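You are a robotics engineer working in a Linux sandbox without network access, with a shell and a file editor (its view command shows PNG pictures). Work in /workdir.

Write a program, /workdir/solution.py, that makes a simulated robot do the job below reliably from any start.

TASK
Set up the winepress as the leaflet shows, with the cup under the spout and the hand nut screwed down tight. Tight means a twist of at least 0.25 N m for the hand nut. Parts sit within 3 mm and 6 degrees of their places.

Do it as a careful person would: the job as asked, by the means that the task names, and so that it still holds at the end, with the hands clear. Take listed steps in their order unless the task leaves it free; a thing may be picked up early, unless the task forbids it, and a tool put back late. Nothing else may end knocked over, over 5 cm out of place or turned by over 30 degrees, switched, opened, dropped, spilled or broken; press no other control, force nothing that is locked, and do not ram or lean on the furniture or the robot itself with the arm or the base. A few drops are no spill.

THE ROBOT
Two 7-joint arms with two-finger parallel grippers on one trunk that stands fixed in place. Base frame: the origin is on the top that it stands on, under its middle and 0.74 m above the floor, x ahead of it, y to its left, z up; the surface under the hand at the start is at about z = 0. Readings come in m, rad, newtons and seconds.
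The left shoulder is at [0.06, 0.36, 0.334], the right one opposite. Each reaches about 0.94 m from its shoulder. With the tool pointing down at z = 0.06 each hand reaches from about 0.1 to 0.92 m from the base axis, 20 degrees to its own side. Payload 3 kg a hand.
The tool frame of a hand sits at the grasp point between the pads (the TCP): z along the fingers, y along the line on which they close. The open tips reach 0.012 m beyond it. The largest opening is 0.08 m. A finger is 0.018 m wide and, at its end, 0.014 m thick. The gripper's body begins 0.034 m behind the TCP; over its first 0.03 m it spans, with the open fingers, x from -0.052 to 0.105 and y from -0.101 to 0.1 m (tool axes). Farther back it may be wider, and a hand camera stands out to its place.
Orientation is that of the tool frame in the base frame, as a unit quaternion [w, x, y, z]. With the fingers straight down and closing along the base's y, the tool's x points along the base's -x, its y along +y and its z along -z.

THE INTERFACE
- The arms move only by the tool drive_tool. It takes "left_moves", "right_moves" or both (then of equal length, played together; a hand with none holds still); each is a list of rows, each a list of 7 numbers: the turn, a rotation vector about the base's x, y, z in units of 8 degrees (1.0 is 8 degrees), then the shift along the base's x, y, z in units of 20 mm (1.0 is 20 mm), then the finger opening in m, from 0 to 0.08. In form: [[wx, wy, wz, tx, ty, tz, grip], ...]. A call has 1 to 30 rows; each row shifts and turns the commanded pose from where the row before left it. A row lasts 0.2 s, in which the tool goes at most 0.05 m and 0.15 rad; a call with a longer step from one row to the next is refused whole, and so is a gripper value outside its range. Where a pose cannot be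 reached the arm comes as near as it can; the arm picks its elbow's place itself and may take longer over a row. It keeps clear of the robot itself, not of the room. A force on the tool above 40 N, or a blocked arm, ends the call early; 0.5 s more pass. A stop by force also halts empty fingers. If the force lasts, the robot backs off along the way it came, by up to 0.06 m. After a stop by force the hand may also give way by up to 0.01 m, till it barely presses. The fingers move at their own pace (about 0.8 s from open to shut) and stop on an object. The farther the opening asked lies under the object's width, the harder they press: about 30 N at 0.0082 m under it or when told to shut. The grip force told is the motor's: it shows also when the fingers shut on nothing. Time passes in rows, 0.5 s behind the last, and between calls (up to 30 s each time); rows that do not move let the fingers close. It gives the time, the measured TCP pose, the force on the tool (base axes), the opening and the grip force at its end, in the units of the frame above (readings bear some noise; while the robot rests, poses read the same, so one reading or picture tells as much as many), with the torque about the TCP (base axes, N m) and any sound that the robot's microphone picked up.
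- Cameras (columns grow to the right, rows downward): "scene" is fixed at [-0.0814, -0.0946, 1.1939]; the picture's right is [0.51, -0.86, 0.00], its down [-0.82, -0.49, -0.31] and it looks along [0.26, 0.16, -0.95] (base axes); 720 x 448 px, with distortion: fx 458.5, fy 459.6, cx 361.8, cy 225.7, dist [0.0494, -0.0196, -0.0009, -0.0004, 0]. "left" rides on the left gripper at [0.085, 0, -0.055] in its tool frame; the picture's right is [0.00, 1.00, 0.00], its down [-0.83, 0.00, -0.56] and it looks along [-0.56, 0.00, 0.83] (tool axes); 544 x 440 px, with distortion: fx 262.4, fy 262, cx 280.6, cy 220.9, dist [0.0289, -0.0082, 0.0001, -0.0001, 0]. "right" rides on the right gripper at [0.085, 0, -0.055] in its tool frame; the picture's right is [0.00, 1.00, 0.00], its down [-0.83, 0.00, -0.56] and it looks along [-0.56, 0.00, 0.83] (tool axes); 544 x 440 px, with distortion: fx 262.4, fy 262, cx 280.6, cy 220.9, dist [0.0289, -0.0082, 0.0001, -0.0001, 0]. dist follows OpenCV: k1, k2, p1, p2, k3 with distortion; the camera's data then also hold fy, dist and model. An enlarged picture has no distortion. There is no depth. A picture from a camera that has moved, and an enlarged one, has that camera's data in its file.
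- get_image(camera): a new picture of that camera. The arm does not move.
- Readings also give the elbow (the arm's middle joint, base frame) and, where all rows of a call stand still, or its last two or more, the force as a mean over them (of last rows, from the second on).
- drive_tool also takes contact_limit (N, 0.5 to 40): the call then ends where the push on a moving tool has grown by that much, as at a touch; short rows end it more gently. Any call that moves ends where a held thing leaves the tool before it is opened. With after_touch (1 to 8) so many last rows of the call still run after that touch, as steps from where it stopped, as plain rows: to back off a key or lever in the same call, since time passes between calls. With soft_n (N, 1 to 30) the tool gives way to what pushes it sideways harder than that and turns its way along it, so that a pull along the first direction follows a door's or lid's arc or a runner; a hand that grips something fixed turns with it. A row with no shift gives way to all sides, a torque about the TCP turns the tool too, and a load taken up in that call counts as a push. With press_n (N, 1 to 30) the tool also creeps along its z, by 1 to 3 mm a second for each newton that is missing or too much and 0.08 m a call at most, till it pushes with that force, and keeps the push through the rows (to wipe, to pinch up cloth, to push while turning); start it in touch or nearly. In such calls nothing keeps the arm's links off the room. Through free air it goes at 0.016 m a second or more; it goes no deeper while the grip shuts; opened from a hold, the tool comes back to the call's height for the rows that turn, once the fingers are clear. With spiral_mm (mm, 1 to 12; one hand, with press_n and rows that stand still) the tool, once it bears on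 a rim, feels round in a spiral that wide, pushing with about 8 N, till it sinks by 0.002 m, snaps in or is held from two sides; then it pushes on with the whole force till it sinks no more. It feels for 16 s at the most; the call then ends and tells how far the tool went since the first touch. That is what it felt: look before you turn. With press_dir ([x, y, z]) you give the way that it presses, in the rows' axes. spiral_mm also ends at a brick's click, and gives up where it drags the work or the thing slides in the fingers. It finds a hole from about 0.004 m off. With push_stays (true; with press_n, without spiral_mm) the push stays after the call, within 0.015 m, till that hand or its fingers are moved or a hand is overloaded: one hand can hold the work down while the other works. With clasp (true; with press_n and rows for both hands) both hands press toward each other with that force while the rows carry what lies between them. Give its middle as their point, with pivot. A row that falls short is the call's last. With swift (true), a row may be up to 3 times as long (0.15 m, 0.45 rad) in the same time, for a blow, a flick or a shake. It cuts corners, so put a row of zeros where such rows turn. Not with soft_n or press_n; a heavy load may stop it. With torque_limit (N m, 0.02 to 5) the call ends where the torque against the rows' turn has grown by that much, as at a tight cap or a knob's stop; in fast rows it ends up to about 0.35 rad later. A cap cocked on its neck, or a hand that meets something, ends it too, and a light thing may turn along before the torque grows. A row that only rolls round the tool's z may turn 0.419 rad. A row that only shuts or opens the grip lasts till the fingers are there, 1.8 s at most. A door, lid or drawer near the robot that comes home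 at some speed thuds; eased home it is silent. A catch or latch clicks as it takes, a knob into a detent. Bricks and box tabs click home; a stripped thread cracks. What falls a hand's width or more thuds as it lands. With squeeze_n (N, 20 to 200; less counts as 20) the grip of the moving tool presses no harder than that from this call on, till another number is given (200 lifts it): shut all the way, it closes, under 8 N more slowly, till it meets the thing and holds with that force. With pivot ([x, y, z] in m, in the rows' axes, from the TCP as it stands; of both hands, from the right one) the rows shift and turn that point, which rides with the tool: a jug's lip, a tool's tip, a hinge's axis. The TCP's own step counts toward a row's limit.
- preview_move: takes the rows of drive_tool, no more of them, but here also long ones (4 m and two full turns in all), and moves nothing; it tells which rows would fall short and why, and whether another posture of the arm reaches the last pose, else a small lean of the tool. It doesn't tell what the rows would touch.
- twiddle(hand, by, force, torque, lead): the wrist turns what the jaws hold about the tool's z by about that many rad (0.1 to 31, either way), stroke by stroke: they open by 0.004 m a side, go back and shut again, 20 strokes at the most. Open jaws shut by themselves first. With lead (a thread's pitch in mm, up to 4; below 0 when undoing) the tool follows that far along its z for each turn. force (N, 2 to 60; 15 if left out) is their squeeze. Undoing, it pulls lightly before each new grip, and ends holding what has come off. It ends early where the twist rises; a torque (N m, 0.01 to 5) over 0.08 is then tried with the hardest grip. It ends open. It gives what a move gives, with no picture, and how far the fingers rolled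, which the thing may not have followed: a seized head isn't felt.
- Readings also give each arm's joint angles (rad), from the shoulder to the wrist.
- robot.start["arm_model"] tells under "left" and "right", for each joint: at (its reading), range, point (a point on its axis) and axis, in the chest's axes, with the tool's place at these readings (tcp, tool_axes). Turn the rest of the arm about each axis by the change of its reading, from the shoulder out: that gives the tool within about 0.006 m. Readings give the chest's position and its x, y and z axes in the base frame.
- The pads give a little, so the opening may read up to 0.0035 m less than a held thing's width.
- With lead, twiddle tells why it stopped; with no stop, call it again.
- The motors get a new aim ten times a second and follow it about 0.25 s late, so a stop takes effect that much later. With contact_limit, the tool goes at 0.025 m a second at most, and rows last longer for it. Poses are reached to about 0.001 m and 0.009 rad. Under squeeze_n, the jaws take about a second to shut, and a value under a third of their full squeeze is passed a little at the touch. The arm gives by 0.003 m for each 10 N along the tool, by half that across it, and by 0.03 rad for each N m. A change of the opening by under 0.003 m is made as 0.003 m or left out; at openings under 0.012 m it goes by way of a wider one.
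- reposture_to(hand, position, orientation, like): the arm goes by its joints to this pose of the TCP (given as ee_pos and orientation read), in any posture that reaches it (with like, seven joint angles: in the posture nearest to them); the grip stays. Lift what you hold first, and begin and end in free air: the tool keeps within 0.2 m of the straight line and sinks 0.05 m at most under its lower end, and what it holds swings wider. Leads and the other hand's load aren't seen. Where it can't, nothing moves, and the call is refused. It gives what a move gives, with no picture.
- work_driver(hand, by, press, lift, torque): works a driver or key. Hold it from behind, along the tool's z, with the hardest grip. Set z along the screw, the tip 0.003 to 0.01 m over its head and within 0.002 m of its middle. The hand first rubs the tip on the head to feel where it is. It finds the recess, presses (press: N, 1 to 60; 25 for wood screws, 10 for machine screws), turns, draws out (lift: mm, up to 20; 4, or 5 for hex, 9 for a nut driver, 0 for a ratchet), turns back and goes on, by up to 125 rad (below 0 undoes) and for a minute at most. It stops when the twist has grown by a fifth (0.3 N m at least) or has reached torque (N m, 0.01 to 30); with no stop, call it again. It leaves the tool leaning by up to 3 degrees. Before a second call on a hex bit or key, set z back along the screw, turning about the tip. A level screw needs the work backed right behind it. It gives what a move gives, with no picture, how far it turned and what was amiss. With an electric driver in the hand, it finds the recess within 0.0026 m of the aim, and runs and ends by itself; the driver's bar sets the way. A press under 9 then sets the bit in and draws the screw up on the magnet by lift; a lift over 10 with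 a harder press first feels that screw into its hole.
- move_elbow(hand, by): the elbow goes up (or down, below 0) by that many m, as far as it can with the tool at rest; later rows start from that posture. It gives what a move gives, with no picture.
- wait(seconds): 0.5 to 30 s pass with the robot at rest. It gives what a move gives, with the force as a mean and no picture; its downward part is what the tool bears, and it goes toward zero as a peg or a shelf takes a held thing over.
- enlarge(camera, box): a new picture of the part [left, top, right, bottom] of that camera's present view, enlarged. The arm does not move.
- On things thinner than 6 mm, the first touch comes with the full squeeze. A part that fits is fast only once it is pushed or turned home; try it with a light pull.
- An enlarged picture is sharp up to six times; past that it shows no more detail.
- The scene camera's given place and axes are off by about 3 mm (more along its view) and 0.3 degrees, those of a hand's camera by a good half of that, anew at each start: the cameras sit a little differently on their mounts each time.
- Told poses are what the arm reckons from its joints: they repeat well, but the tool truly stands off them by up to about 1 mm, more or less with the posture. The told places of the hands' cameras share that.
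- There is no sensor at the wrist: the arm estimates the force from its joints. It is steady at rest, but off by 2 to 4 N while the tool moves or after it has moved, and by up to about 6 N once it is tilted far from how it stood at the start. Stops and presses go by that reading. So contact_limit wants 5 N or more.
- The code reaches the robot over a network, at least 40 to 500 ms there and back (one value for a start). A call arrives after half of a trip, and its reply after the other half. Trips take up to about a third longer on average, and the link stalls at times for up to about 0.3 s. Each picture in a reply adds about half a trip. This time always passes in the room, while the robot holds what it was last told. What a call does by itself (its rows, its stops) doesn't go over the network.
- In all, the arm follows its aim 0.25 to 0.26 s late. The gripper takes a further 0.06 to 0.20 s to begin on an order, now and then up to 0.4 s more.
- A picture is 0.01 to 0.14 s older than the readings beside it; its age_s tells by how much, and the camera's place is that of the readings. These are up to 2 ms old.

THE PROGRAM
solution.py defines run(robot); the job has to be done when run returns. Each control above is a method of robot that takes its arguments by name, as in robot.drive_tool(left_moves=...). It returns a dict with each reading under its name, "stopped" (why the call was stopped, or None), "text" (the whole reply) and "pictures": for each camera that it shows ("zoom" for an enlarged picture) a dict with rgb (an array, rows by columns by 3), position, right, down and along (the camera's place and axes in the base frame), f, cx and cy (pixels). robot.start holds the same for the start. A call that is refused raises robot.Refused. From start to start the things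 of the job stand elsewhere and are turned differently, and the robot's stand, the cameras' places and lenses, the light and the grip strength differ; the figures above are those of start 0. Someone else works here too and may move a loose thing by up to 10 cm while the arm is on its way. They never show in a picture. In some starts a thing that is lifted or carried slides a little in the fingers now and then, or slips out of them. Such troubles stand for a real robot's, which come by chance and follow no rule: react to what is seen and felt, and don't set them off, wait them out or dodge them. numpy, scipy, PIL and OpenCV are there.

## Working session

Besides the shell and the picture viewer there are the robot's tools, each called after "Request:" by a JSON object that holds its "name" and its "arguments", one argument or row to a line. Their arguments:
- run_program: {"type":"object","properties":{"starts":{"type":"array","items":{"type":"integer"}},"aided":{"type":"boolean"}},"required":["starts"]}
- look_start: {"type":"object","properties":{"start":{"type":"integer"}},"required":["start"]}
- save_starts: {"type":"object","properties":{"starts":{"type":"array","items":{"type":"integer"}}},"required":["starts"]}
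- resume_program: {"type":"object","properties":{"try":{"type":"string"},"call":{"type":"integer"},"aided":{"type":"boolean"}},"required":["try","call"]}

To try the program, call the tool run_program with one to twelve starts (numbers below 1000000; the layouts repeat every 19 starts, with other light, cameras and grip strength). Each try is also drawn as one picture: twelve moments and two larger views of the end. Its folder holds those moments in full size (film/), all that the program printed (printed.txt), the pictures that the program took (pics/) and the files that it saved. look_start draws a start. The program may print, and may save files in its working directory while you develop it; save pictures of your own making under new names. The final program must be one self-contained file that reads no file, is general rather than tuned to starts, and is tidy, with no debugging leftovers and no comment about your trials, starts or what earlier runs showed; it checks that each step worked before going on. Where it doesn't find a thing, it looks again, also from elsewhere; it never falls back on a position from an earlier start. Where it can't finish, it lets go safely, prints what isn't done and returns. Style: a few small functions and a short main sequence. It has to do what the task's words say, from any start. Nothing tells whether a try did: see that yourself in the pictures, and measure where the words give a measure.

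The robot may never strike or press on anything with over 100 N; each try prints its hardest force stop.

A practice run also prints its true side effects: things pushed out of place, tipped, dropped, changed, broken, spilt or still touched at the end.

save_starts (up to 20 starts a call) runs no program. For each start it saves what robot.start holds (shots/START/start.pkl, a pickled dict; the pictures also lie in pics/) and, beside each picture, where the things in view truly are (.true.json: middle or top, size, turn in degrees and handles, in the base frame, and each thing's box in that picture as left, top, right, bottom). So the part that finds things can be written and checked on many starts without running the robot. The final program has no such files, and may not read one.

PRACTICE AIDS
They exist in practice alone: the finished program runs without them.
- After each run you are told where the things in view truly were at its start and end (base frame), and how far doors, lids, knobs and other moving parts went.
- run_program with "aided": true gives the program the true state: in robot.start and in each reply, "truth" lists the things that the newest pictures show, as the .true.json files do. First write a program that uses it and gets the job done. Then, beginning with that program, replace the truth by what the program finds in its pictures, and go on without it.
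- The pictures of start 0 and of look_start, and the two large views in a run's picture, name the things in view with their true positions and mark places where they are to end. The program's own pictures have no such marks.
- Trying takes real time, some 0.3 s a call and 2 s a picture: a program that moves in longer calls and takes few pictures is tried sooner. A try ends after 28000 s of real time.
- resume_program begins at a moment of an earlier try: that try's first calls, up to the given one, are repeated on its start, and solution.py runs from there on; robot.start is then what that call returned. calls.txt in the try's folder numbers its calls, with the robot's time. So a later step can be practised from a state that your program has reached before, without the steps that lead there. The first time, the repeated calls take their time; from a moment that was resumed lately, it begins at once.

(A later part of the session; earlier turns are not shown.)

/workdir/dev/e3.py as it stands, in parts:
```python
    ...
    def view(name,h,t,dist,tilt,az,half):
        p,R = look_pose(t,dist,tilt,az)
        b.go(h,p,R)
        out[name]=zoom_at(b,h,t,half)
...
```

View /workdir/my/h_a.png

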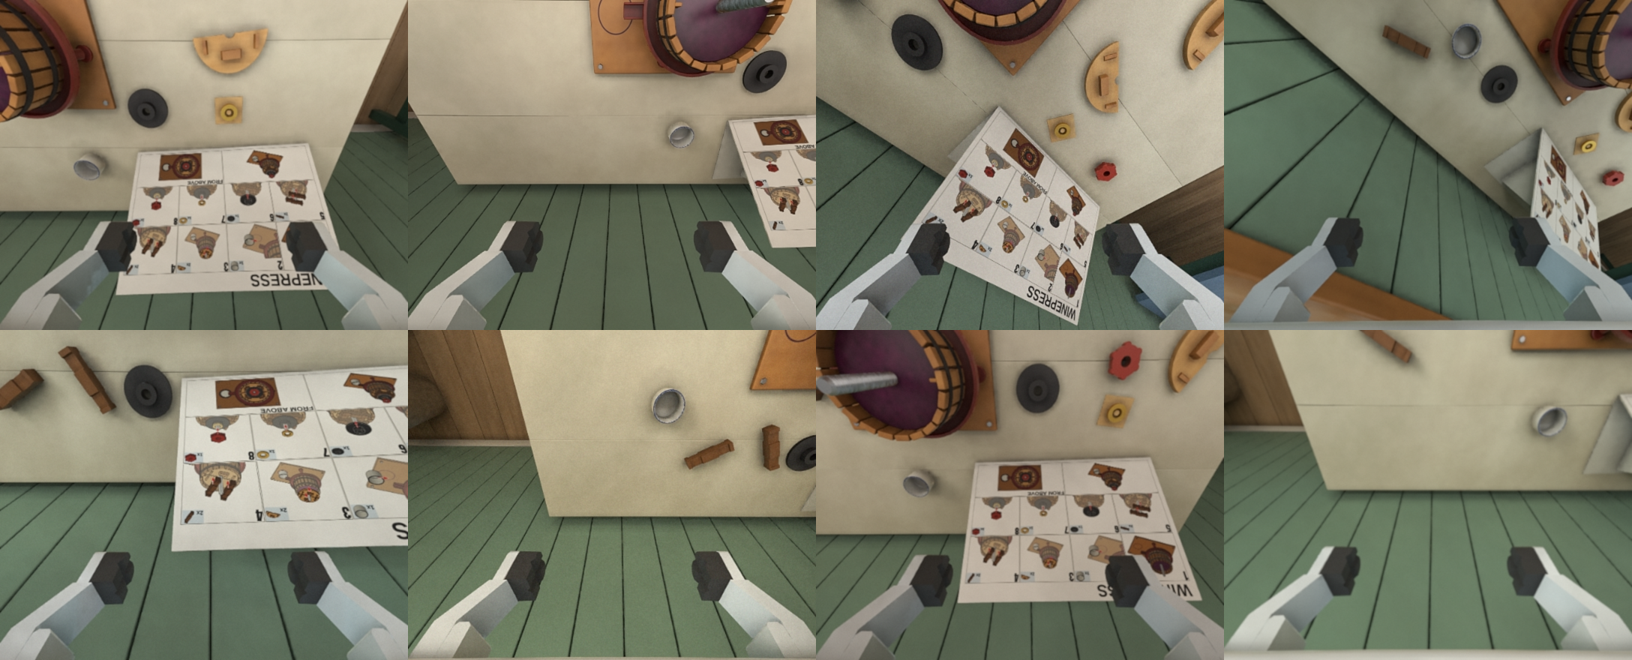

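```bash
cd /workdir; cat > dev/t_wall.py <<'E'
import pickle,numpy as np,cv2
np.set_printoptions(precision=3,suppress=True,linewidth=200)
def undist(p):
    K=np.array([[p['f'],0,p['cx']],[0,p.get('fy',p['f']),p['cy']],[0,0,1]])
    return cv2.undistort(p['rgb'],K,np.array(p['dist'],float)),K
def ortho(p,z,x0,x1,y0,y1,res):
    im,K=undist(p)
    X,Y=np.meshgrid(np.arange(x1,x0,-res),np.arange(y1,y0,-res),indexing='ij')
    d=np.stack([X,Y,np.full_like(X,z)],-1)-p['position']
    c=d@np.array([p['right'],p['down'],p['along']]).T
    u=K[0,0]*c[...,0]/c[...,2]+K[0,2]; v=K[1,1]*c[...,1]/c[...,2]+K[1,2]
    u[c[...,2]<=0]=-1
    return cv2.remap(im,u.astype('f4'),v.astype('f4'),cv2.INTER_LINEAR)
if __name__=='__main__':
    rows=[]
    for s in (1,5,18):
        S=pickle.load(open(f'shots/{s}/start.pkl','rb'))
        r=[ortho(S['pictures'][c],0,-0.3,1.2,-1,1,0.004) for c in('scene','left','right')]
        for im in r:
            for x in np.arange(-0.2,1.21,0.2): cv2.line(im,(0,int((1.2-x)/0.004)),(500,int((1.2-x)/0.004)),(0,0,255) if abs(x)>0.01 else (255,0,0),1)
            for y in np.arange(-0.8,0.81,0.2): cv2.line(im,(int((1-y)/0.004),0),(int((1-y)/0.004),375),(0,0,255) if abs(y)>0.01 else (255,0,0),1)
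        rows.append(np.hstack(r))
    cv2.imwrite('my/m.png',np.vstack(rows)[...,::-1])
    print(S['pictures']['left'].keys())
E
python3 dev/t_wall.py
```

```text
dict_keys(['position', 'right', 'down', 'along', 'f', 'cx', 'cy', 'fy', 'dist', 'model', 'age_s', 'rgb'])
```

View /workdir/my/m.png

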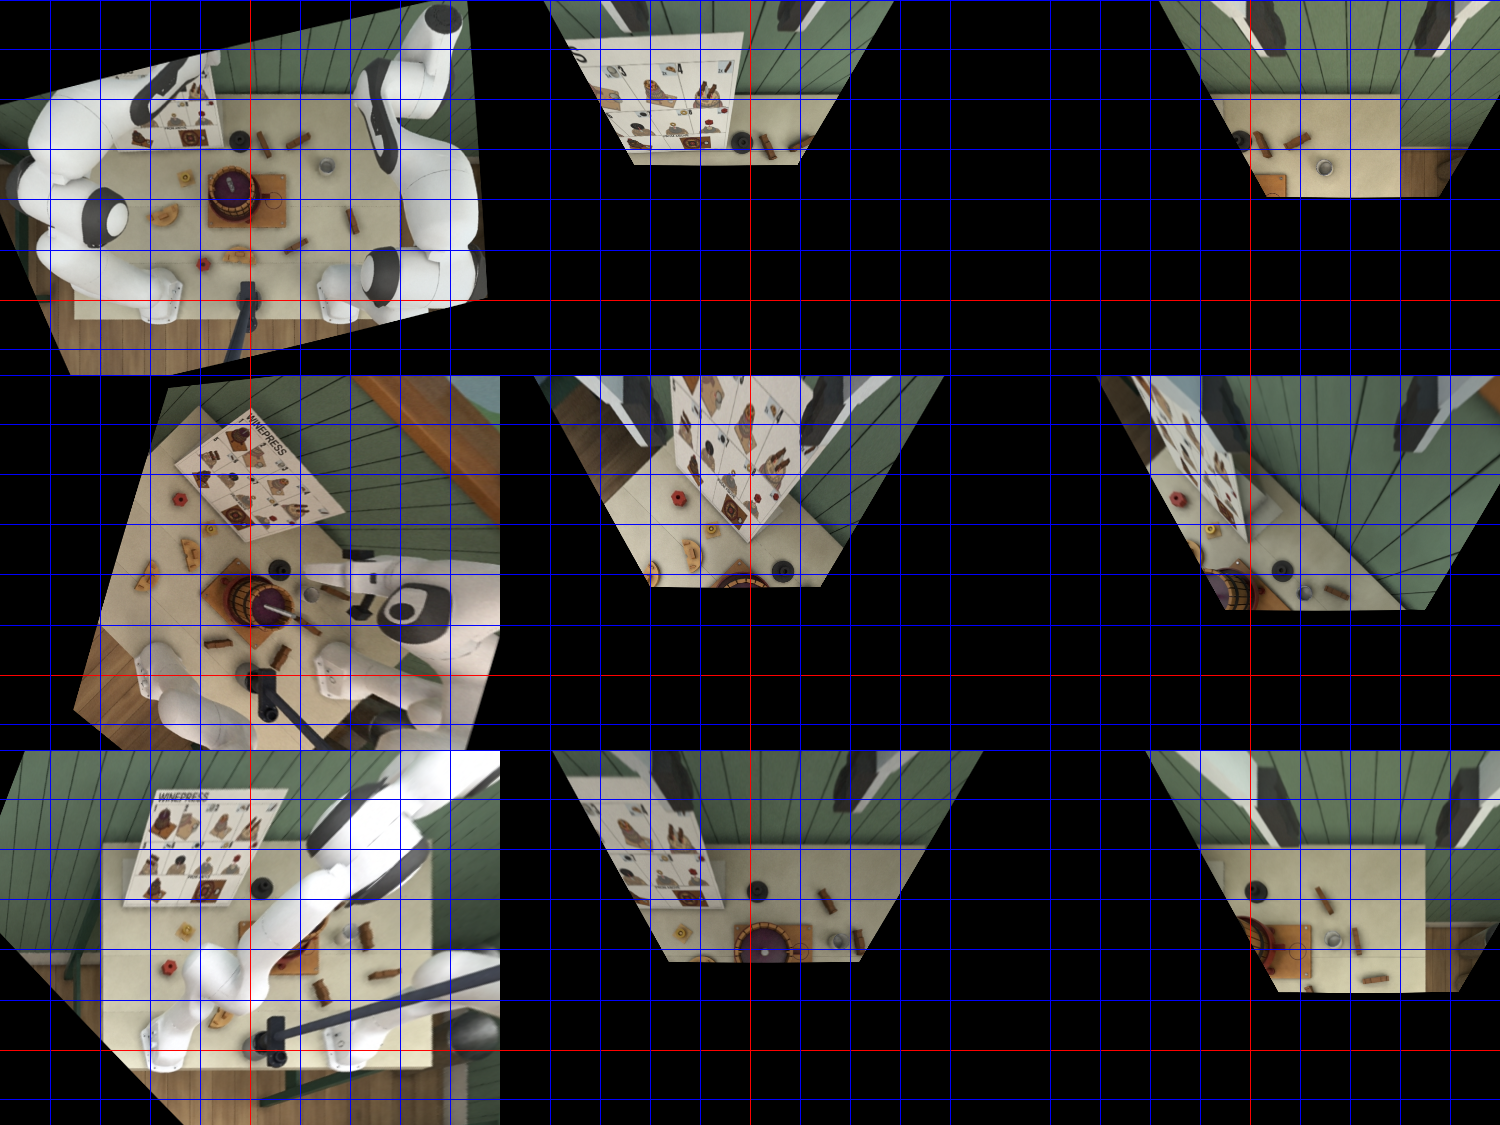

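```bash
cd /workdir; cat > dev/t_ledge.py <<'E'
import pickle,numpy as np,cv2,sys
sys.path.insert(0,'dev')
from t_wall import undist
import matplotlib; matplotlib.use('Agg'); import matplotlib.pyplot as plt
fig,ax=plt.subplots(figsize=(8,8))
for s,cams,ang,d in ((5,('scene','right'),-45,0.62),(18,('scene',),0,0.82),(14,('scene',),0,0.82),(4,('scene',),0,0.82),(6,('scene',),0,0.82)):
    S=pickle.load(open(f'shots/{s}/start.pkl','rb')); n=np.array([np.cos(np.radians(ang)),np.sin(np.radians(ang)),0])
    for c in cams:
        p=S['pictures'][c]; im,K=undist(p); f=im.astype(float)+1
        v,u=np.mgrid[:im.shape[0],:im.shape[1]]
        r=np.stack([(u-K[0,2])/K[0,0],(v-K[1,2])/K[1,1],np.ones_like(u)],-1)@np.array([p['right'],p['down'],p['along']])
        a=np.arctan2(r[...,2],r@n); o=np.array([p['position']@n-d,p['position'][2]])
        zz=o[1]+np.tan(a)*(0.02-o[0])
        m=(f[...,0]>1.35*f[...,1])&(f[...,1]>1.3*f[...,2])&(zz>0.2)&(r@n>0)&(zz<0.8)
        lo,hi=np.percentile(a[m],[1,99])
        for b in (lo,hi): ax.plot([o[0],o[0]+2*np.cos(b)],[o[1],o[1]+2*np.sin(b)],label=f'{s}{c}')
ax.set_xlim(-0.15,0.25);ax.set_ylim(0.25,0.65);ax.grid();ax.legend();fig.savefig('my/m.png')
E
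python3 dev/t_ledge.py; python3 - <<'E'
import pickle,numpy as np,cv2
E=pickle.load(open('/workdir/runs/010_start1/e8.pkl','rb'))
print(list(E))
ks=[k for k in E if k!='start' and not k.startswith('raw')][:20]
ims=[cv2.resize(E[k]['rgb'],(326,265),interpolation=cv2.INTER_AREA) for k in ks]
while len(ims)%5: ims.append(ims[0]*0)
cv2.imwrite('/workdir/my/m2.png',np.vstack([np.hstack(ims[i:i+5]) for i in range(0,len(ims),5)])[...,::-1])
E
```

```text
['start', 'wide1_left', 'raw1_left', 'fing_left', 'z_left_0_half board', 'z_left_3_half board', 'z_left_6_pressure plate', 'z_left_7_thick washer', 'z_left_9_hand nut', 'wide1_right', 'raw1_right', 'fing_right', 'z_right_1_notched block', 'z_right_2_notched block', 'z_right_4_notched block', 'z_right_5_notched block', 'z_right_8_enamel cup', 'wide3_right', 'wide2_left', 'wide3_left', 'wide2_right']Traceback (most recent call last):
  File "/workdir/dev/t_ledge.py", line 4, in <module>
    import matplotlib; matplotlib.use('Agg'); import matplotlib.pyplot as plt
    ^^^^^^^^^^^^^^^^^
ModuleNotFoundError: No module named 'matplotlib'
```

View /workdir/my/m2.png

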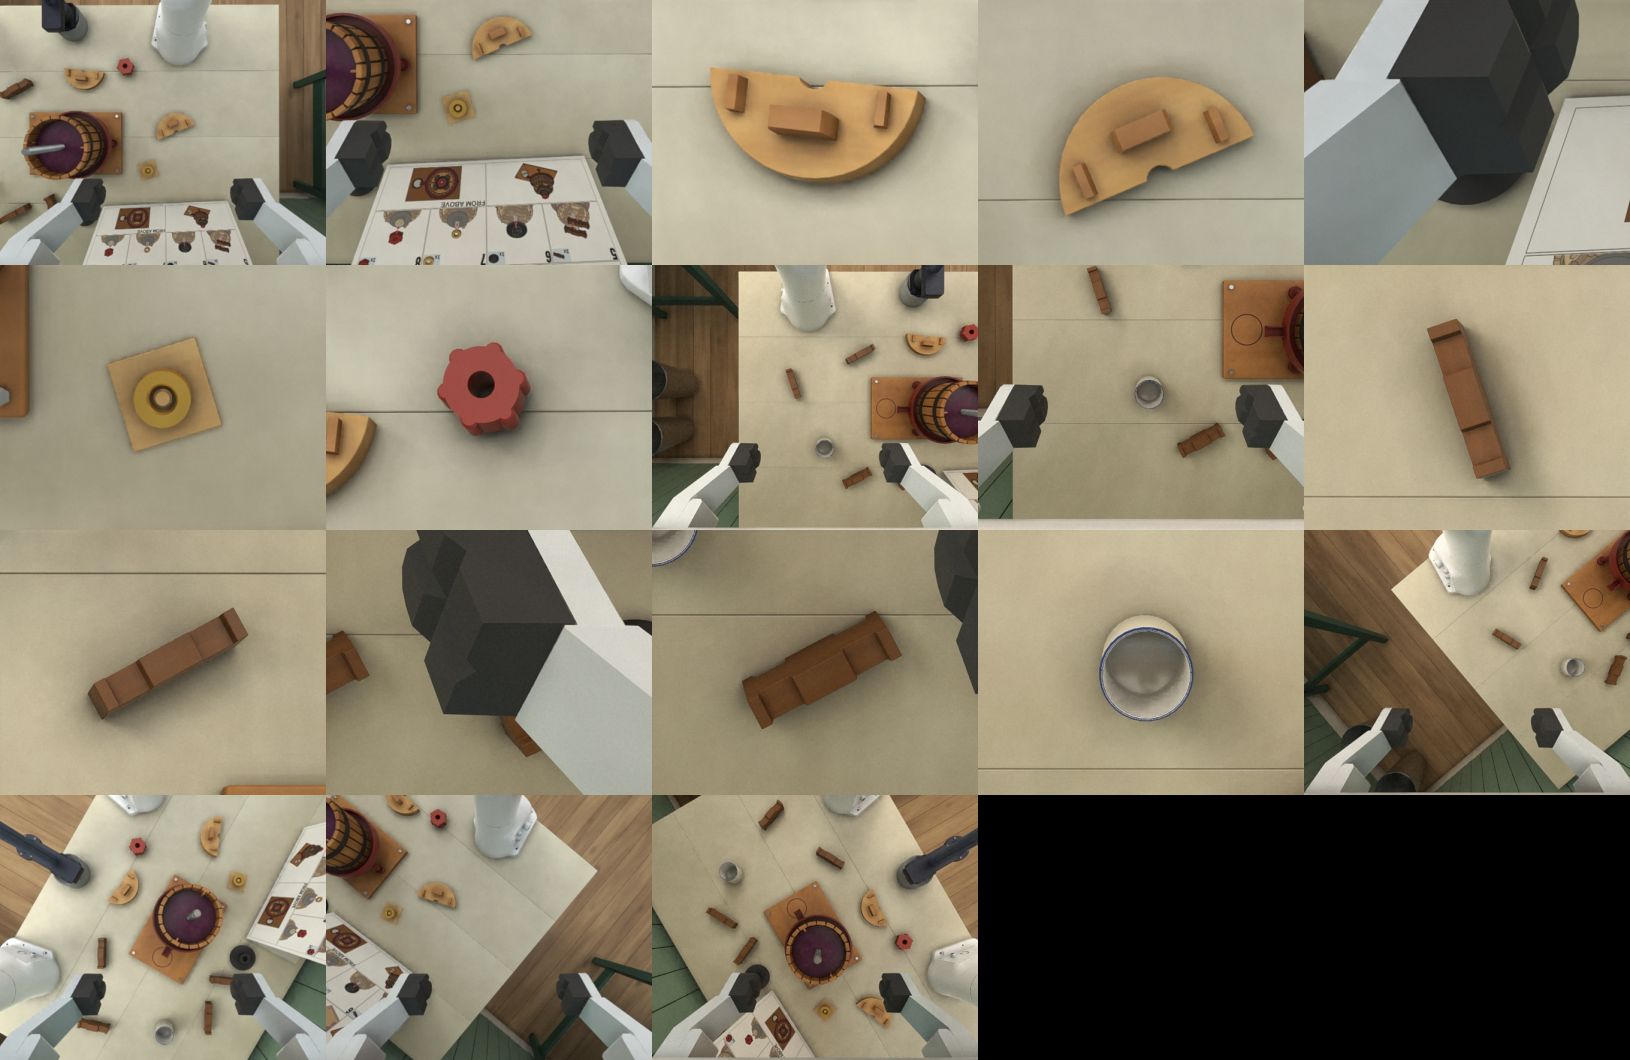

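View /workdir/my/m.png

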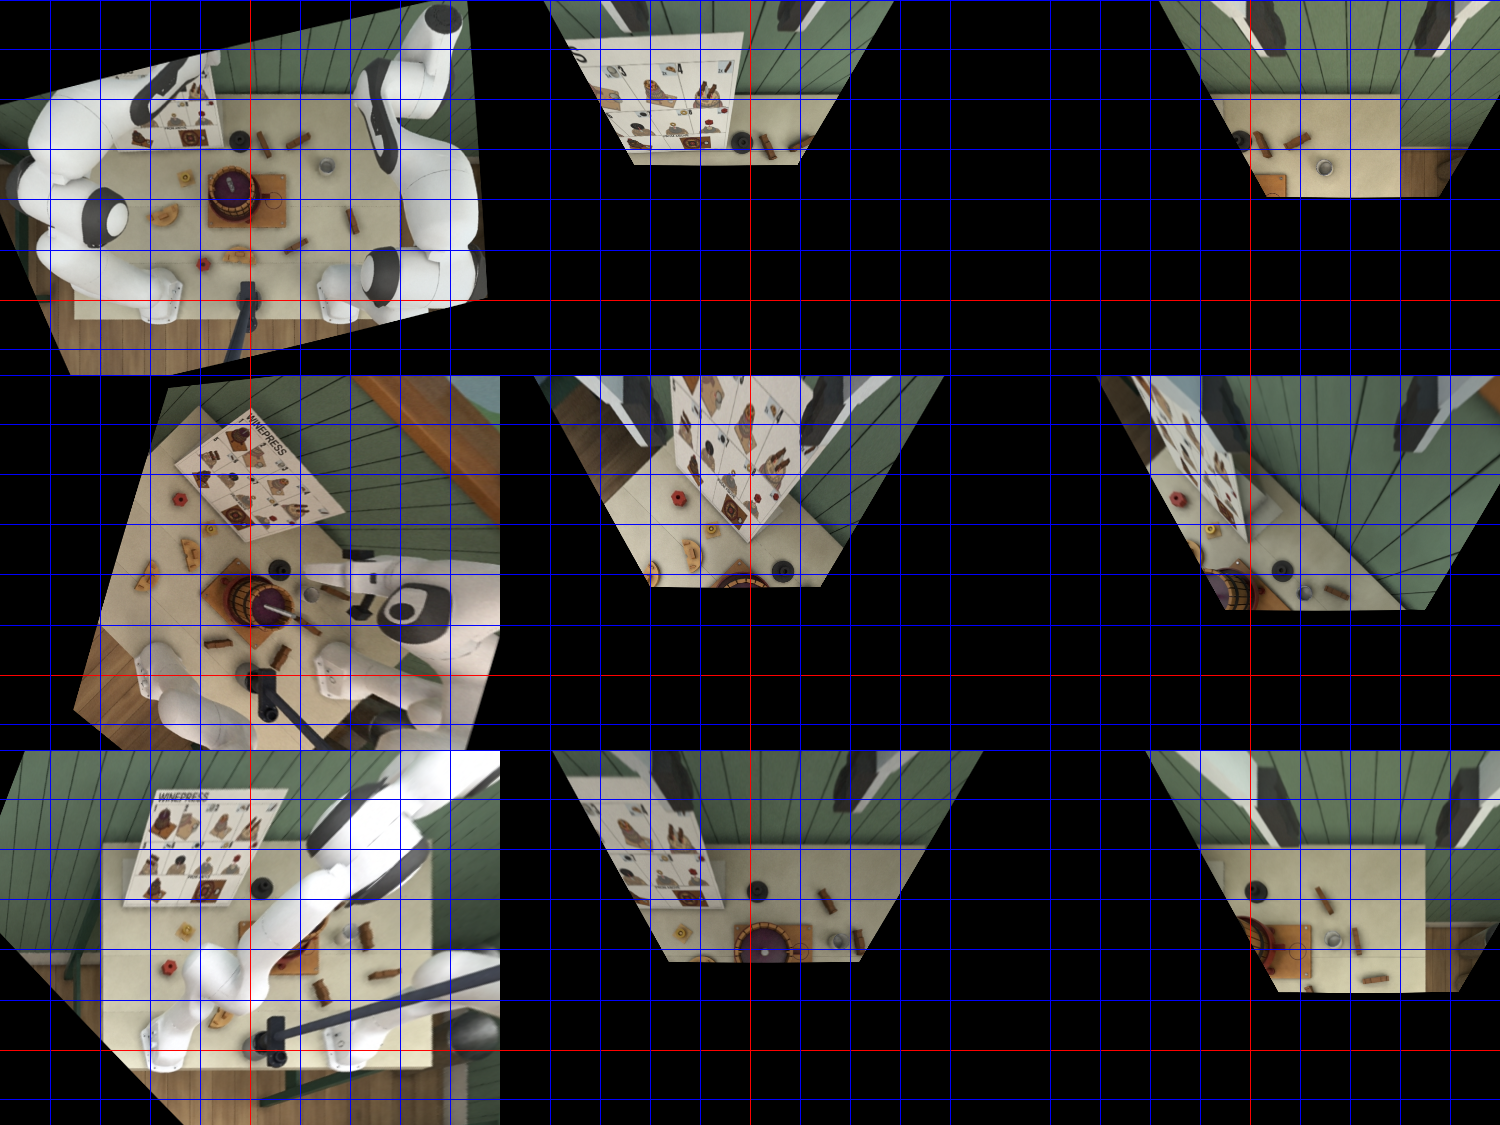

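```bash
cd /workdir; sed -i '/matplotlib/d; /^fig,ax/d; /^ax.set_xlim/d' dev/t_ledge.py; sed -i 's/        for b in (lo,hi): ax.plot.*/        print(s,c,o.round(3),[[round(float(o[1]+np.tan(b)*(x-o[0])),3) for x in (-0.05,0,0.05,0.1)] for b in (lo,hi)])/' dev/t_ledge.py; python3 dev/t_ledge.py
python3 - <<'E'
import pickle,numpy as np,cv2
E=pickle.load(open('/workdir/runs/005_start0/e3.pkl','rb'))
print(list(E))
ks=[k for k in E if isinstance(E[k],dict) and 'rgb' in E[k]]
ims=[cv2.resize(E[k]['rgb'],(408,331),interpolation=cv2.INTER_AREA) for k in ks][:12]
while len(ims)%4: ims.append(ims[0]*0)
cv2.imwrite('/workdir/my/m2.png',np.vstack([np.hstack(ims[i:i+4]) for i in range(0,len(ims),4)])[...,::-1])
for f in ('004_start0/e2','006_start0/e4','007_start0/e5','008_start0/e6'): print(f,list(pickle.load(open('/workdir/runs/'+f+'.pkl','rb'))))
E
```

```text
5 scene [-0.756  1.034] [[0.456, 0.416, 0.375, 0.334], [0.551, 0.517, 0.483, 0.449]]
5 right [-0.201  0.51 ] [[0.435, 0.411, 0.386, 0.361], [0.455, 0.437, 0.419, 0.401]]
18 scene [-1.407  1.351] [[0.457, 0.424, 0.392, 0.359], [0.516, 0.485, 0.454, 0.424]]
14 scene [-0.696  0.575] [[0.273, 0.249, 0.226, 0.202], [0.449, 0.439, 0.429, 0.419]]
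4 scene [-0.958  1.523] [[0.497, 0.441, 0.384, 0.328], [0.574, 0.521, 0.469, 0.417]]
6 scene [-0.796  1.176] [[0.472, 0.425, 0.378, 0.33], [0.496, 0.45, 0.405, 0.359]]
['pr_top', 'pr_top2', 'pr_top3', 'pr_o1', 'pr_o1b', 'pr_o2', 'pr_o3', 'h1', 'h2', 'h3', 'h3pose']
004_start0/e2 ['hb_top', 'hb_o1', 'hb_o2', 'wa_top', 'wa_o1', 'pl_top', 'pl_o1', 'nu_top', 'nu_o1', 'bl_top', 'bl_o1', 'pr_top', 'cu_top', 'pr_o1']
006_start0/e4 ['cup_h', 'cup_in', 'cup_pre', 'cup_pre2', 'cup_post', 'hb0_h', 'hb0_g', 'hb0_in', 'hb0_pre', 'hb0_down', 'hb0_post', 'hb1_h', 'hb1_g', 'hb1_in', 'hb1_pre', 'hb1_down', 'hb1_post']
007_start0/e5 ['bl0_h', 'bl0_in', 'bl0_pre', 'bl0_down', 'bl0_post', 'bl1_h', 'bl1_in', 'bl1_pre', 'bl1_down', 'bl1_post', 'bl2_h', 'bl2_in', 'bl2_pre', 'bl2_down', 'bl2_post', 'bl3_h', 'bl3_in', 'bl3_pre', 'bl3_down', 'bl3_post', 'plate_h', 'plate_in', 'plate_pre', 'plate_down', 'plate_post', 'washer_h', 'washer_in', 'washer_pre', 'washer_down', 'washer_post', 'nut_h', 'nut_in', 'nut_pre', 'nut_down']
008_start0/e6 ['nut_h', 'nut_in', 'nut_pre', 'nut_down']
```

View /workdir/my/m2.png

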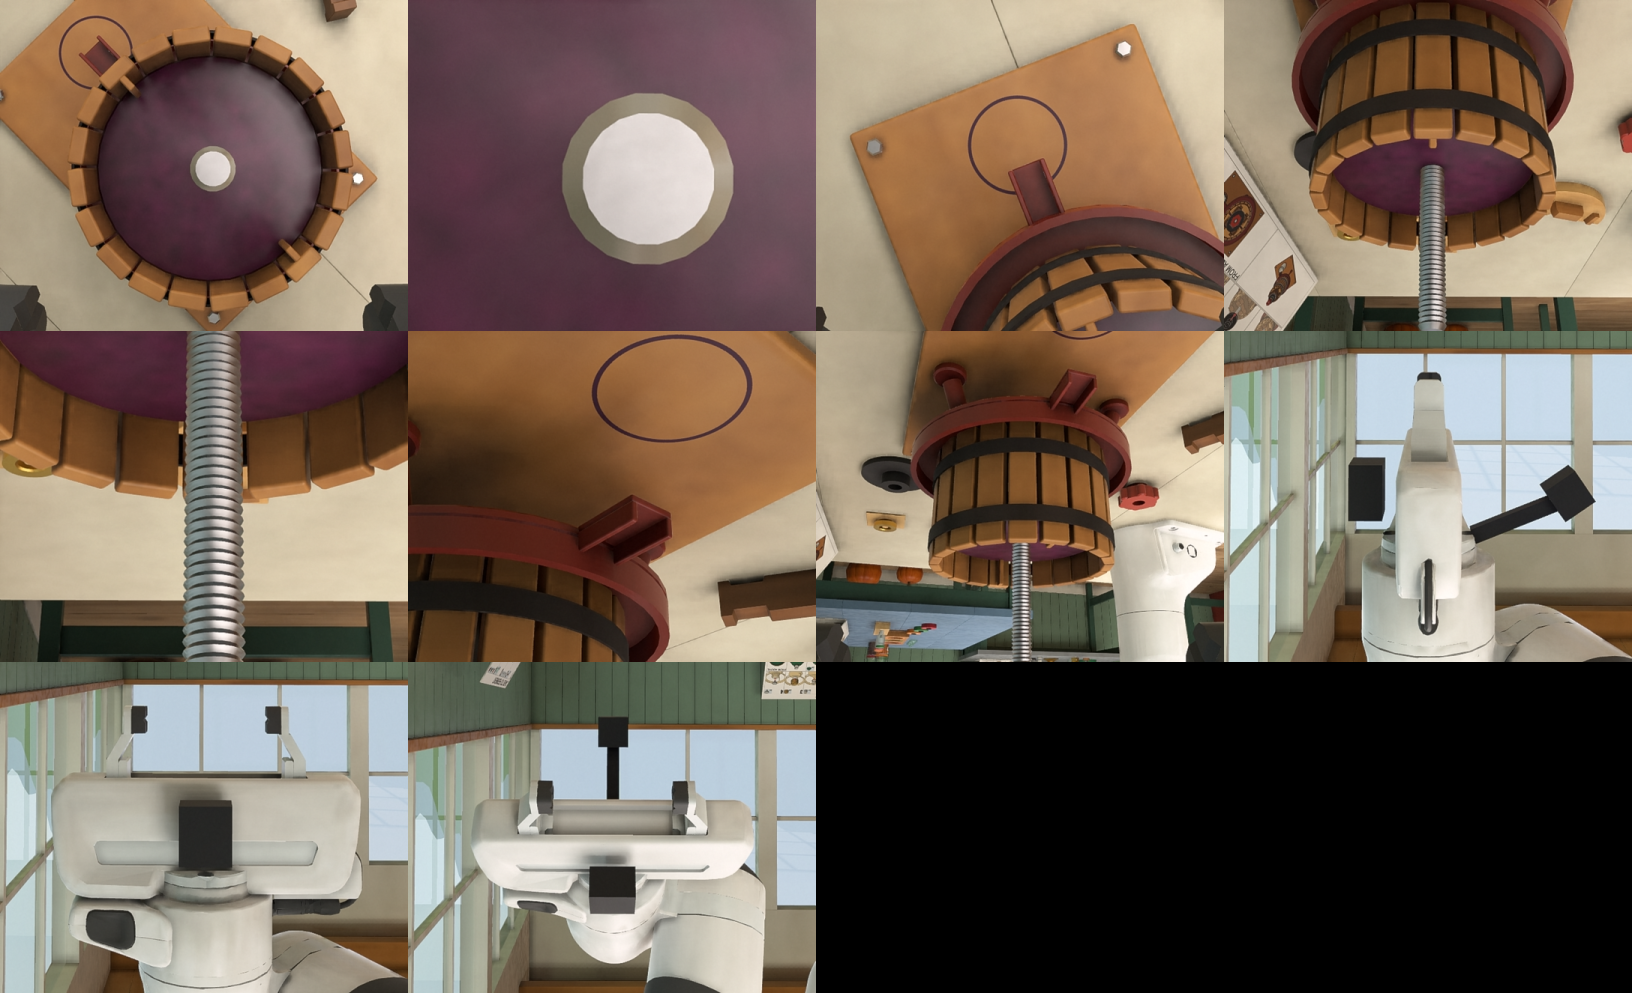

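```bash
mkdir -p /workdir/src; cd /workdir; cat > src/a_geom.py <<'E'
"""Sets up the winepress: cup, half boards, two layers of blocks, plate, washer and hand nut.

Lengths are in metres, angles in radians, and poses are 4 x 4 matrices in the base frame.
"""
from dataclasses import dataclass
from itertools import product

import cv2
import numpy as np
from scipy import ndimage
from scipy.spatial import ConvexHull
from scipy.spatial.transform import Rotation

MM = 0.001
DEG = np.pi / 180
UP = np.array([0.0, 0.0, 1.0])
HANDS = ("left", "right")


# ---------------------------------------------------------------- poses and shapes

def frame(position=(0, 0, 0), turn=(0, 0, 0)):
    pose = np.eye(4)
    pose[:3, :3], pose[:3, 3] = Rotation.from_rotvec(turn).as_matrix(), position
    return pose


def flat(x=0.0, y=0.0, z=0.0, yaw=0.0):
    return frame((x, y, z), (0, 0, yaw))


def tool(x, y, z, yaw=0.0, lean=0.0):
    """A hand that points down; its wrist leans toward the yaw's heading, away from its camera."""
    return flat(x, y, z, yaw) @ frame(turn=(0, np.pi + lean, 0))


def shifted(pose, by):
    return frame(by) @ pose


def apply(pose, points):
    return points @ pose[:3, :3].T + pose[:3, 3]


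def inverse(pose):
    return np.linalg.inv(pose)


def yaw_of(pose):
    return np.arctan2(pose[1, 0], pose[0, 0])


def turn_between(a, b):
    return Rotation.from_matrix(b[:3, :3] @ a[:3, :3].T).as_rotvec()


def gap(a, b):
    return np.linalg.norm(a[:3, 3] - b[:3, 3])


def tilt_of(pose):
    return np.arccos(np.clip(pose[2, 2], -1, 1))


def unit(vectors):
    return vectors / (np.linalg.norm(vectors, axis=-1, keepdims=True) + 1e-12)


def box(x0, x1, y0, y1, z0, z1):
    """Corners of a box; like the other building blocks it takes millimetres."""
    return np.array(list(product((x0, x1), (y0, y1), (z0, z1)))) * MM


def circle(radius, z, x=0.0, y=0.0, start=0.0, end=2 * np.pi, count=49):
    angle = np.linspace(start, end, count)
    return np.c_[x + radius * np.cos(angle), y + radius * np.sin(angle), np.full(count, z)] * MM


def disc(radius, z0, z1, **where):
    return np.r_[circle(radius, z0, **where), circle(radius, z1, **where)]


def around(solid, count):
    return [apply(flat(yaw=2 * np.pi * i / count), solid) for i in range(count)]


def mirrored(solid):
    return [solid, solid * (-1, 1, 1)]


def spaced(a, b, step):
    count = max(1, round(np.linalg.norm(b - a) / step))
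    return a + (np.arange(count)[:, None] + 0.5) / count * (b - a)


class Shape:
    """A union of convex solids, with points along its edges and along the lines drawn on it."""

    def __init__(self, solids, lines=(), step=1.5 * MM):
        hulls = [ConvexHull(solid) for solid in solids]
        self.planes = [np.unique(hull.equations.round(7), axis=0) for hull in hulls]
        self.corners = np.concatenate(solids)
        self.middle = (self.corners.min(0) + self.corners.max(0)) / 2
        self.radius = np.linalg.norm(self.corners - self.middle, axis=1).max()
        rows = []
        for hull in hulls:
            for i, k in np.argwhere(hull.neighbors > np.arange(len(hull.neighbors))[:, None]):
                faces = hull.equations[[i, hull.neighbors[i, k]], :3]
                if faces[0] @ faces[1] < 0.9999:
                    a, b = hull.points[np.delete(hull.simplices[i], k)]
                    rows += [(point, unit(b - a), *faces) for point in spaced(a, b, step)]
        rows = np.array(rows)
        point, one, other = rows[:, 0], rows[:, 2], rows[:, 3]
        sides = (one - other, other - one, one + other)
        filled = sum(self.distance(point + 0.3 * MM * unit(side)) < -0.1 * MM for side in sides)
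        self.sharp = (one * other).sum(1) < 0.85
        keep = np.where(self.sharp, filled % 2 == 0, filled == 0)
        drawn = [(point, unit(b - a), (0, 0, 0), (0, 0, 0))
                 for line in lines for a, b in zip(line, line[1:]) for point in spaced(a, b, step)]
        self.edges = np.concatenate([rows[keep], np.reshape(drawn, (-1, 4, 3))])
        self.sharp = np.r_[self.sharp[keep], np.ones(len(drawn), bool)]

    def distance(self, points):
        """A lower bound of each point's distance from the shape, negative inside."""
        return np.min([(points @ p[:, :3].T + p[:, 3]).max(-1) for p in self.planes], axis=0)

    def hides(self, eye, points, margin=-0.1 * MM):
        """Which points cannot be seen from the eye because the shape is in the way."""
        hidden = np.zeros(len(points), bool)
        for planes in self.planes:
            height = points @ planes[:, :3].T + planes[:, 3] - margin
            slope = (eye - points) @ planes[:, :3].T
            crossing = -height / np.where(np.abs(slope) < 1e-12, 1e-12, slope)
            enters = np.where(slope < 0, crossing, 0).max(1)
            hidden |= np.maximum(enters, 0) < np.minimum(np.where(slope < 0, 1, crossing).min(1), 1)
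        return hidden

    def outline(self, eye):
        """Points and directions of the edges that show from the eye."""
        point, along, one, other = self.edges.transpose(1, 0, 2)
        front, back = (((eye - point) * face).sum(1) >= 0 for face in (one, other))
        shows = np.flatnonzero(np.where(self.sharp, front | back, front != back))
        shows = shows[~self.hides(eye, point[shows])]
        return point[shows], along[shows]


def line(*points):
    return np.array(points) * MM


PRESS = Shape(
    [box(-112, 193, -104, 104, 0, 12), disc(100, 62, 85), box(95, 131, -10, 10, 60, 72),
     disc(69, 85, 140), *around(box(68, 77, -9.7, 9.7, 85, 165), 20),
     np.r_[disc(8, 140, 245), circle(6, 247)]],
    [circle(33, 12, x=146.4)], step=3 * MM)
HALF_BOARD = Shape(
    [disc(66.5, 0, 14, start=0.0376, end=np.pi - 0.0376, count=33),
     np.r_[box(-19, 19, 26.5, 40.5, 14, 24), box(-16, 16, 26.5, 40.5, 24, 30)],
     *mirrored(np.r_[box(41, 50, 7.5, 29.5, 14, 14), box(43.5, 50, 7.5, 29.5, 14, 19.5)])],
    [circle(9.5, 14, start=0.27, end=np.pi - 0.27, count=13)])
BLOCK = Shape(
    [box(-50, 50, -10, 10, 3, 23),
     *[np.r_[box(*wide, -10, 10, low, low), box(*narrow, -10, 10, high, high)]
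       for wide, narrow in (((-19.3, 19.3), (-17.7, 17.7)), ((40.7, 50), (42.5, 50)), ((-40.7, -50), (-42.5, -50)))
       for low, high in ((3, 0), (23, 26))]])
PLATE = Shape([disc(43, 0, 6), disc(18, 6, 21)], [circle(8.8, 21)])
WASHER = Shape([disc(18, 0, 7)], [circle(10, 7)])
PEG_REST = Shape([box(-30, 30, -30, 30, 0, 8)])
NUT = Shape([disc(24, 0, 24), *around(disc(5.5, 0, 24, x=23, count=17), 6)], [circle(8.5, 24)])
CUP = Shape([disc(29, 0, 40)], [circle(27.5, 40)])
LEAFLET = Shape([np.r_[box(-210, 210, -96, 96, 0, 2), box(-210, 210, 55, 60, 260, 265)]], step=6 * MM)
FINGER = Shape([box(-9, 9, 0, 15, -6, 12), np.r_[box(-9, 9, 7, 15, -6, -6), box(-11, 11, 12, 27, -40, -25)]], step=5 * MM)
E
cat > src/b_vis.py <<'E'


# ---------------------------------------------------------------- pictures

@dataclass
class Thing:
    shape: Shape
    pose: np.ndarray
    score: float = 1.0

    @property
    def middle(self):
        return apply(self.pose, self.shape.middle)

    def distance(self, points):
        return self.shape.distance(apply(inverse(self.pose), points))

    def hides(self, eye, points, margin=0.5 * MM):
        back = inverse(self.pose)
        return self.shape.hides(apply(back, eye), apply(back, points), margin)


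class Picture:
    """An undistorted picture, the camera's pose, and the things known to block its view."""

    def __init__(self, data, pose=None, blockers=()):
        self.pose = np.eye(4)
        self.pose[:3] = np.transpose([data[key] for key in ("right", "down", "along", "position")])
        self.pose = self.pose if pose is None else pose
        self.eye, self.blockers = self.pose[:3, 3], list(blockers)
        self.focus, self.centre = data["f"], np.array([data["cx"], data["cy"]])
        self.rgb = np.asarray(data["rgb"], np.float32)
        if data.get("dist") is not None:
            lens = np.array([[data["f"], 0, data["cx"]], [0, data.get("fy", data["f"]), data["cy"]], [0, 0, 1]])
            square = lens.copy()
            square[1, 1] = data["f"]
            self.rgb = cv2.undistort(self.rgb, lens, np.array(data["dist"], float), None, square)
        self.size = np.array(self.rgb.shape[1::-1])

    def project(self, points):
        local = (points - self.eye) @ self.pose[:3, :3]
        return self.centre + self.focus * local[..., :2] / np.maximum(local[..., 2:], 1e-4)

    def covers(self, pixels, border=3):
        return ((pixels >= border) & (pixels < self.size - 1 - border)).all(-1)

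    def on_plane(self, pixels, z):
        rays = np.c_[(pixels - self.centre) / self.focus, np.ones(len(pixels))] @ self.pose[:3, :3].T
        return self.eye + rays * (z - self.eye[2]) / np.minimum(rays[:, 2:], -1e-3)

    def pixels_per_metre(self, point):
        return self.focus / ((point - self.eye) @ self.pose[:3, 2])

    def shows(self, points, others=()):
        seen = self.covers(self.project(points))
        for thing in [*self.blockers, *others]:
            seen[seen] = ~thing.hides(self.eye, points[seen])
        return seen

    def edges_of(self, thing, others=()):
        """The thing's edge points in view (in its own frame), and their normals in the picture."""
        local, along = thing.shape.outline(apply(inverse(thing.pose), self.eye))
        points = apply(thing.pose, local)
        run = self.project(apply(thing.pose, local + 0.1 * MM * along)) - self.project(points)
        seen = self.shows(points, others)
        return local[seen], unit(run[seen])[:, ::-1] * (1, -1)

    def slopes(self, blur):
        smooth = cv2.GaussianBlur(np.sqrt(self.rgb + 10), (0, 0), blur)
        return [cv2.Sobel(smooth, cv2.CV_32F, *way) * (blur / 8) for way in ((1, 0), (0, 1))]


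def sample(image, pixels):
    pixels = pixels.astype(np.float32)
    return cv2.remap(image, pixels[..., 0], pixels[..., 1], cv2.INTER_LINEAR, borderMode=cv2.BORDER_REPLICATE)


def edge_strength(slopes, pixels, normals):
    """How clearly an edge runs through the pixels, square to the normals; from 0 to 1."""
    sx, sy = (sample(slope, pixels) for slope in slopes)
    nx, ny = normals[:, None, :1], normals[:, None, 1:]
    across, aslant = (np.linalg.norm(part, axis=-1) for part in (sx * nx + sy * ny, sx * ny - sy * nx))
    strength = np.maximum(across - aslant, 0)
    return strength / (strength + 0.25)


def search(picture, thing, reach, yaws=(0,), others=(), grain=1.5 * MM):
    """The level shift and turn of the thing at which its edges meet the picture's best."""
    slopes = picture.slopes(max(1.0, 0.6 * grain * picture.pixels_per_metre(thing.middle)))
    steps = np.arange(-round(reach / grain), round(reach / grain) + 1) * grain
    shifts = np.array([(x, y, 0) for x, y in product(steps, steps) if np.hypot(x, y) <= reach + grain / 2])
    best = Thing(thing.shape, thing.pose, 0.0)
    for yaw in yaws:
        pose = frame(thing.middle) @ flat(yaw=yaw) @ frame(-thing.middle) @ thing.pose
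        local, normals = picture.edges_of(Thing(thing.shape, pose), others)
        if len(local) < 20:
            continue
        thin = slice(None, None, len(local) // 250 + 1)
        pixels = picture.project(apply(pose, local[thin])[:, None] + shifts)
        scores = (edge_strength(slopes, pixels, normals[thin]) * picture.covers(pixels)).mean(0)
        if scores.max() > best.score:
            best = Thing(thing.shape, shifted(pose, shifts[scores.argmax()]), scores.max())
    return best


def nearest_edges(slopes, pixels, normals, spread):
    """For each point, the distance along its normal to a near and clear edge, and how clear that is."""
    steps = np.arange(-np.ceil(2.5 * spread), np.ceil(2.5 * spread) + 1)
    profile = edge_strength(slopes, pixels[:, None] + steps[:, None] * normals[:, None], normals)
    before, peak, after = profile[:, :-2], profile[:, 1:-1], profile[:, 2:]
    merit = peak * ((peak >= before) & (peak > after)) * np.exp(-0.5 * (steps[1:-1] / spread) ** 2)
    at = np.arange(len(pixels)), merit.argmax(1)
    fraction = 0.5 * (before - after)[at] / np.minimum((before + after - 2 * peak)[at], -1e-6)
    return steps[1:-1][at[1]] + np.clip(fraction, -0.5, 0.5), peak[at] * (merit[at] > 0)


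def fit(picture, thing, slack, others=(), reach=2 * MM):
    """Refines a pose on the picture's edges.

    slack tells how far it may well be off: along the base's x, y, z, then about them.
    The score is the share of the thing's edges that the picture bears out.
    """
    slopes, scale = picture.slopes(1.0), picture.pixels_per_metre(thing.middle)
    change, stiffness, pose = np.zeros(6), np.diag(1 / np.square(slack)), thing.pose
    for i, spread in enumerate(np.geomspace(max(2.0, reach * scale), 1.5, 8).tolist() + [1.5] * 2):
        if i % 4 == 0:
            local, normals = picture.edges_of(Thing(thing.shape, pose), others)
            if len(local) < 20:
                return Thing(thing.shape, pose, 0.0)
        points = apply(pose, local)
        pixels = picture.project(points)
        miss, clear = nearest_edges(slopes, pixels, normals, spread)
        pull = np.stack([((picture.project(points + 1e-5 * axis) - pixels) * normals).sum(1) / 1e-5
                         for axis in np.eye(3)], axis=1)
        effect = np.c_[pull, np.cross(points - apply(pose, thing.shape.middle), pull)]
        step = np.zeros(6)
        for _ in range(4):
            weight = clear ** 2 / (1 + ((miss - effect @ step) / (0.6 * spread)) ** 2) ** 2 / spread ** 2
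            step = np.linalg.solve(effect.T * weight @ effect + stiffness,
                                   effect.T @ (weight * miss) - stiffness @ change)
        change += step
        pose = frame(thing.middle + change[:3], change[3:]) @ frame(-thing.middle) @ thing.pose
    return Thing(thing.shape, pose, np.mean((np.abs(miss) < max(1.5, 0.35 * MM * scale)) & (clear > 0.25)))
E
cat > dev/lib.py <<'E'
import pickle,sys,glob,time
for f in sorted(glob.glob('/workdir/src/[a-z]_*.py')): exec(compile(open(f).read(),f,'exec'))
np.set_printoptions(precision=4,suppress=True,linewidth=200)
def load(n): return pickle.load(open('/workdir/runs/'+n+'.pkl','rb'))
def fingers(T,w): return [Thing(FINGER,T@flat(yaw=a)@frame((0,w/2,0))) for a in (0,np.pi)]
def pic(d,w=None):
    bl=[]
    if 'tool' in d:
        T=np.eye(4);T[:3,3],T[:3,:3]=d['tool']; bl=fingers(T,w if w is not None else d.get('grip',0.08))
    return Picture(d,blockers=bl)
def draw(p,things,scale=1.5,others=(),label=None):
    im=cv2.resize(p.rgb.astype(np.uint8),None,fx=scale,fy=scale,interpolation=cv2.INTER_CUBIC)
    sl=p.slopes(1.0)
    for t in things:
        l,n=p.edges_of(t,[o for o in list(others)+list(things) if o is not t])
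        if not len(l): continue
        px=p.project(apply(t.pose,l)); m,c=nearest_edges(sl,px,n,1.5)
        for (u,v),a,b in zip((px+0.5)*scale-0.5,m,c):
            cv2.circle(im,(int(u*16),int(v*16)),14,(0,255,0) if abs(a)<1.5 and b>0.25 else (0,200,255),-1,cv2.LINE_AA,4)
    if label: cv2.putText(im,label,(5,18),0,0.55,(255,255,255),2); cv2.putText(im,label,(5,18),0,0.55,(0,0,0),1)
    return im
def sheet(ims,cols,out='/workdir/my/m.png'):
    h=max(i.shape[0] for i in ims);w=max(i.shape[1] for i in ims)
    ims=[np.pad(i,((0,h-i.shape[0]),(0,w-i.shape[1]),(0,0))) for i in ims]
    while len(ims)%cols: ims.append(ims[0]*0)
    cv2.imwrite(out,np.vstack([np.hstack(ims[i:i+cols]) for i in range(0,len(ims),cols)])[...,::-1])
def show(T): return np.r_[T[:3,3]*1000,np.degrees(Rotation.from_matrix(T[:3,:3]).as_euler('xyz'))].round(2)
E
cat > dev/t1.py <<'E'
exec(open('dev/lib.py').read())
E=load('005_start0/e3'); ims=[]
P0=flat(0.3947,0.0507,0,-np.pi/2)
print([len(s.edges) for s in (PRESS,HALF_BOARD,BLOCK,NUT)])
for k in ('pr_top','pr_top3','pr_o1','pr_o3'):
    p=pic(E[k]); t0=time.time()
    t=fit(p,Thing(PRESS,P0),[3*MM]*3+[0.3*DEG]*3,reach=3*MM); print(k,show(t.pose),t.score,time.time()-t0)
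    ims.append(draw(p,[t],1.6))
sheet(ims,2)
E
python3 dev/t1.py
```

```text
[6328, 1125, 616, 1416]
pr_top [394.37  50.61   2.1   -0.07   0.   -89.96] 0.8226452905811623 0.051827430725097656
pr_top3 [394.38  49.75   1.25  -0.19  -0.34 -89.93] 0.6052998605299861 0.05927681922912598
pr_o1 [394.78  50.73   0.56  -0.     0.14 -89.96] 0.7020669992872416 0.06766152381896973
pr_o3 [395.3   50.52   0.68   0.1    0.14 -89.97] 0.700693131695022 0.06504058837890625
```

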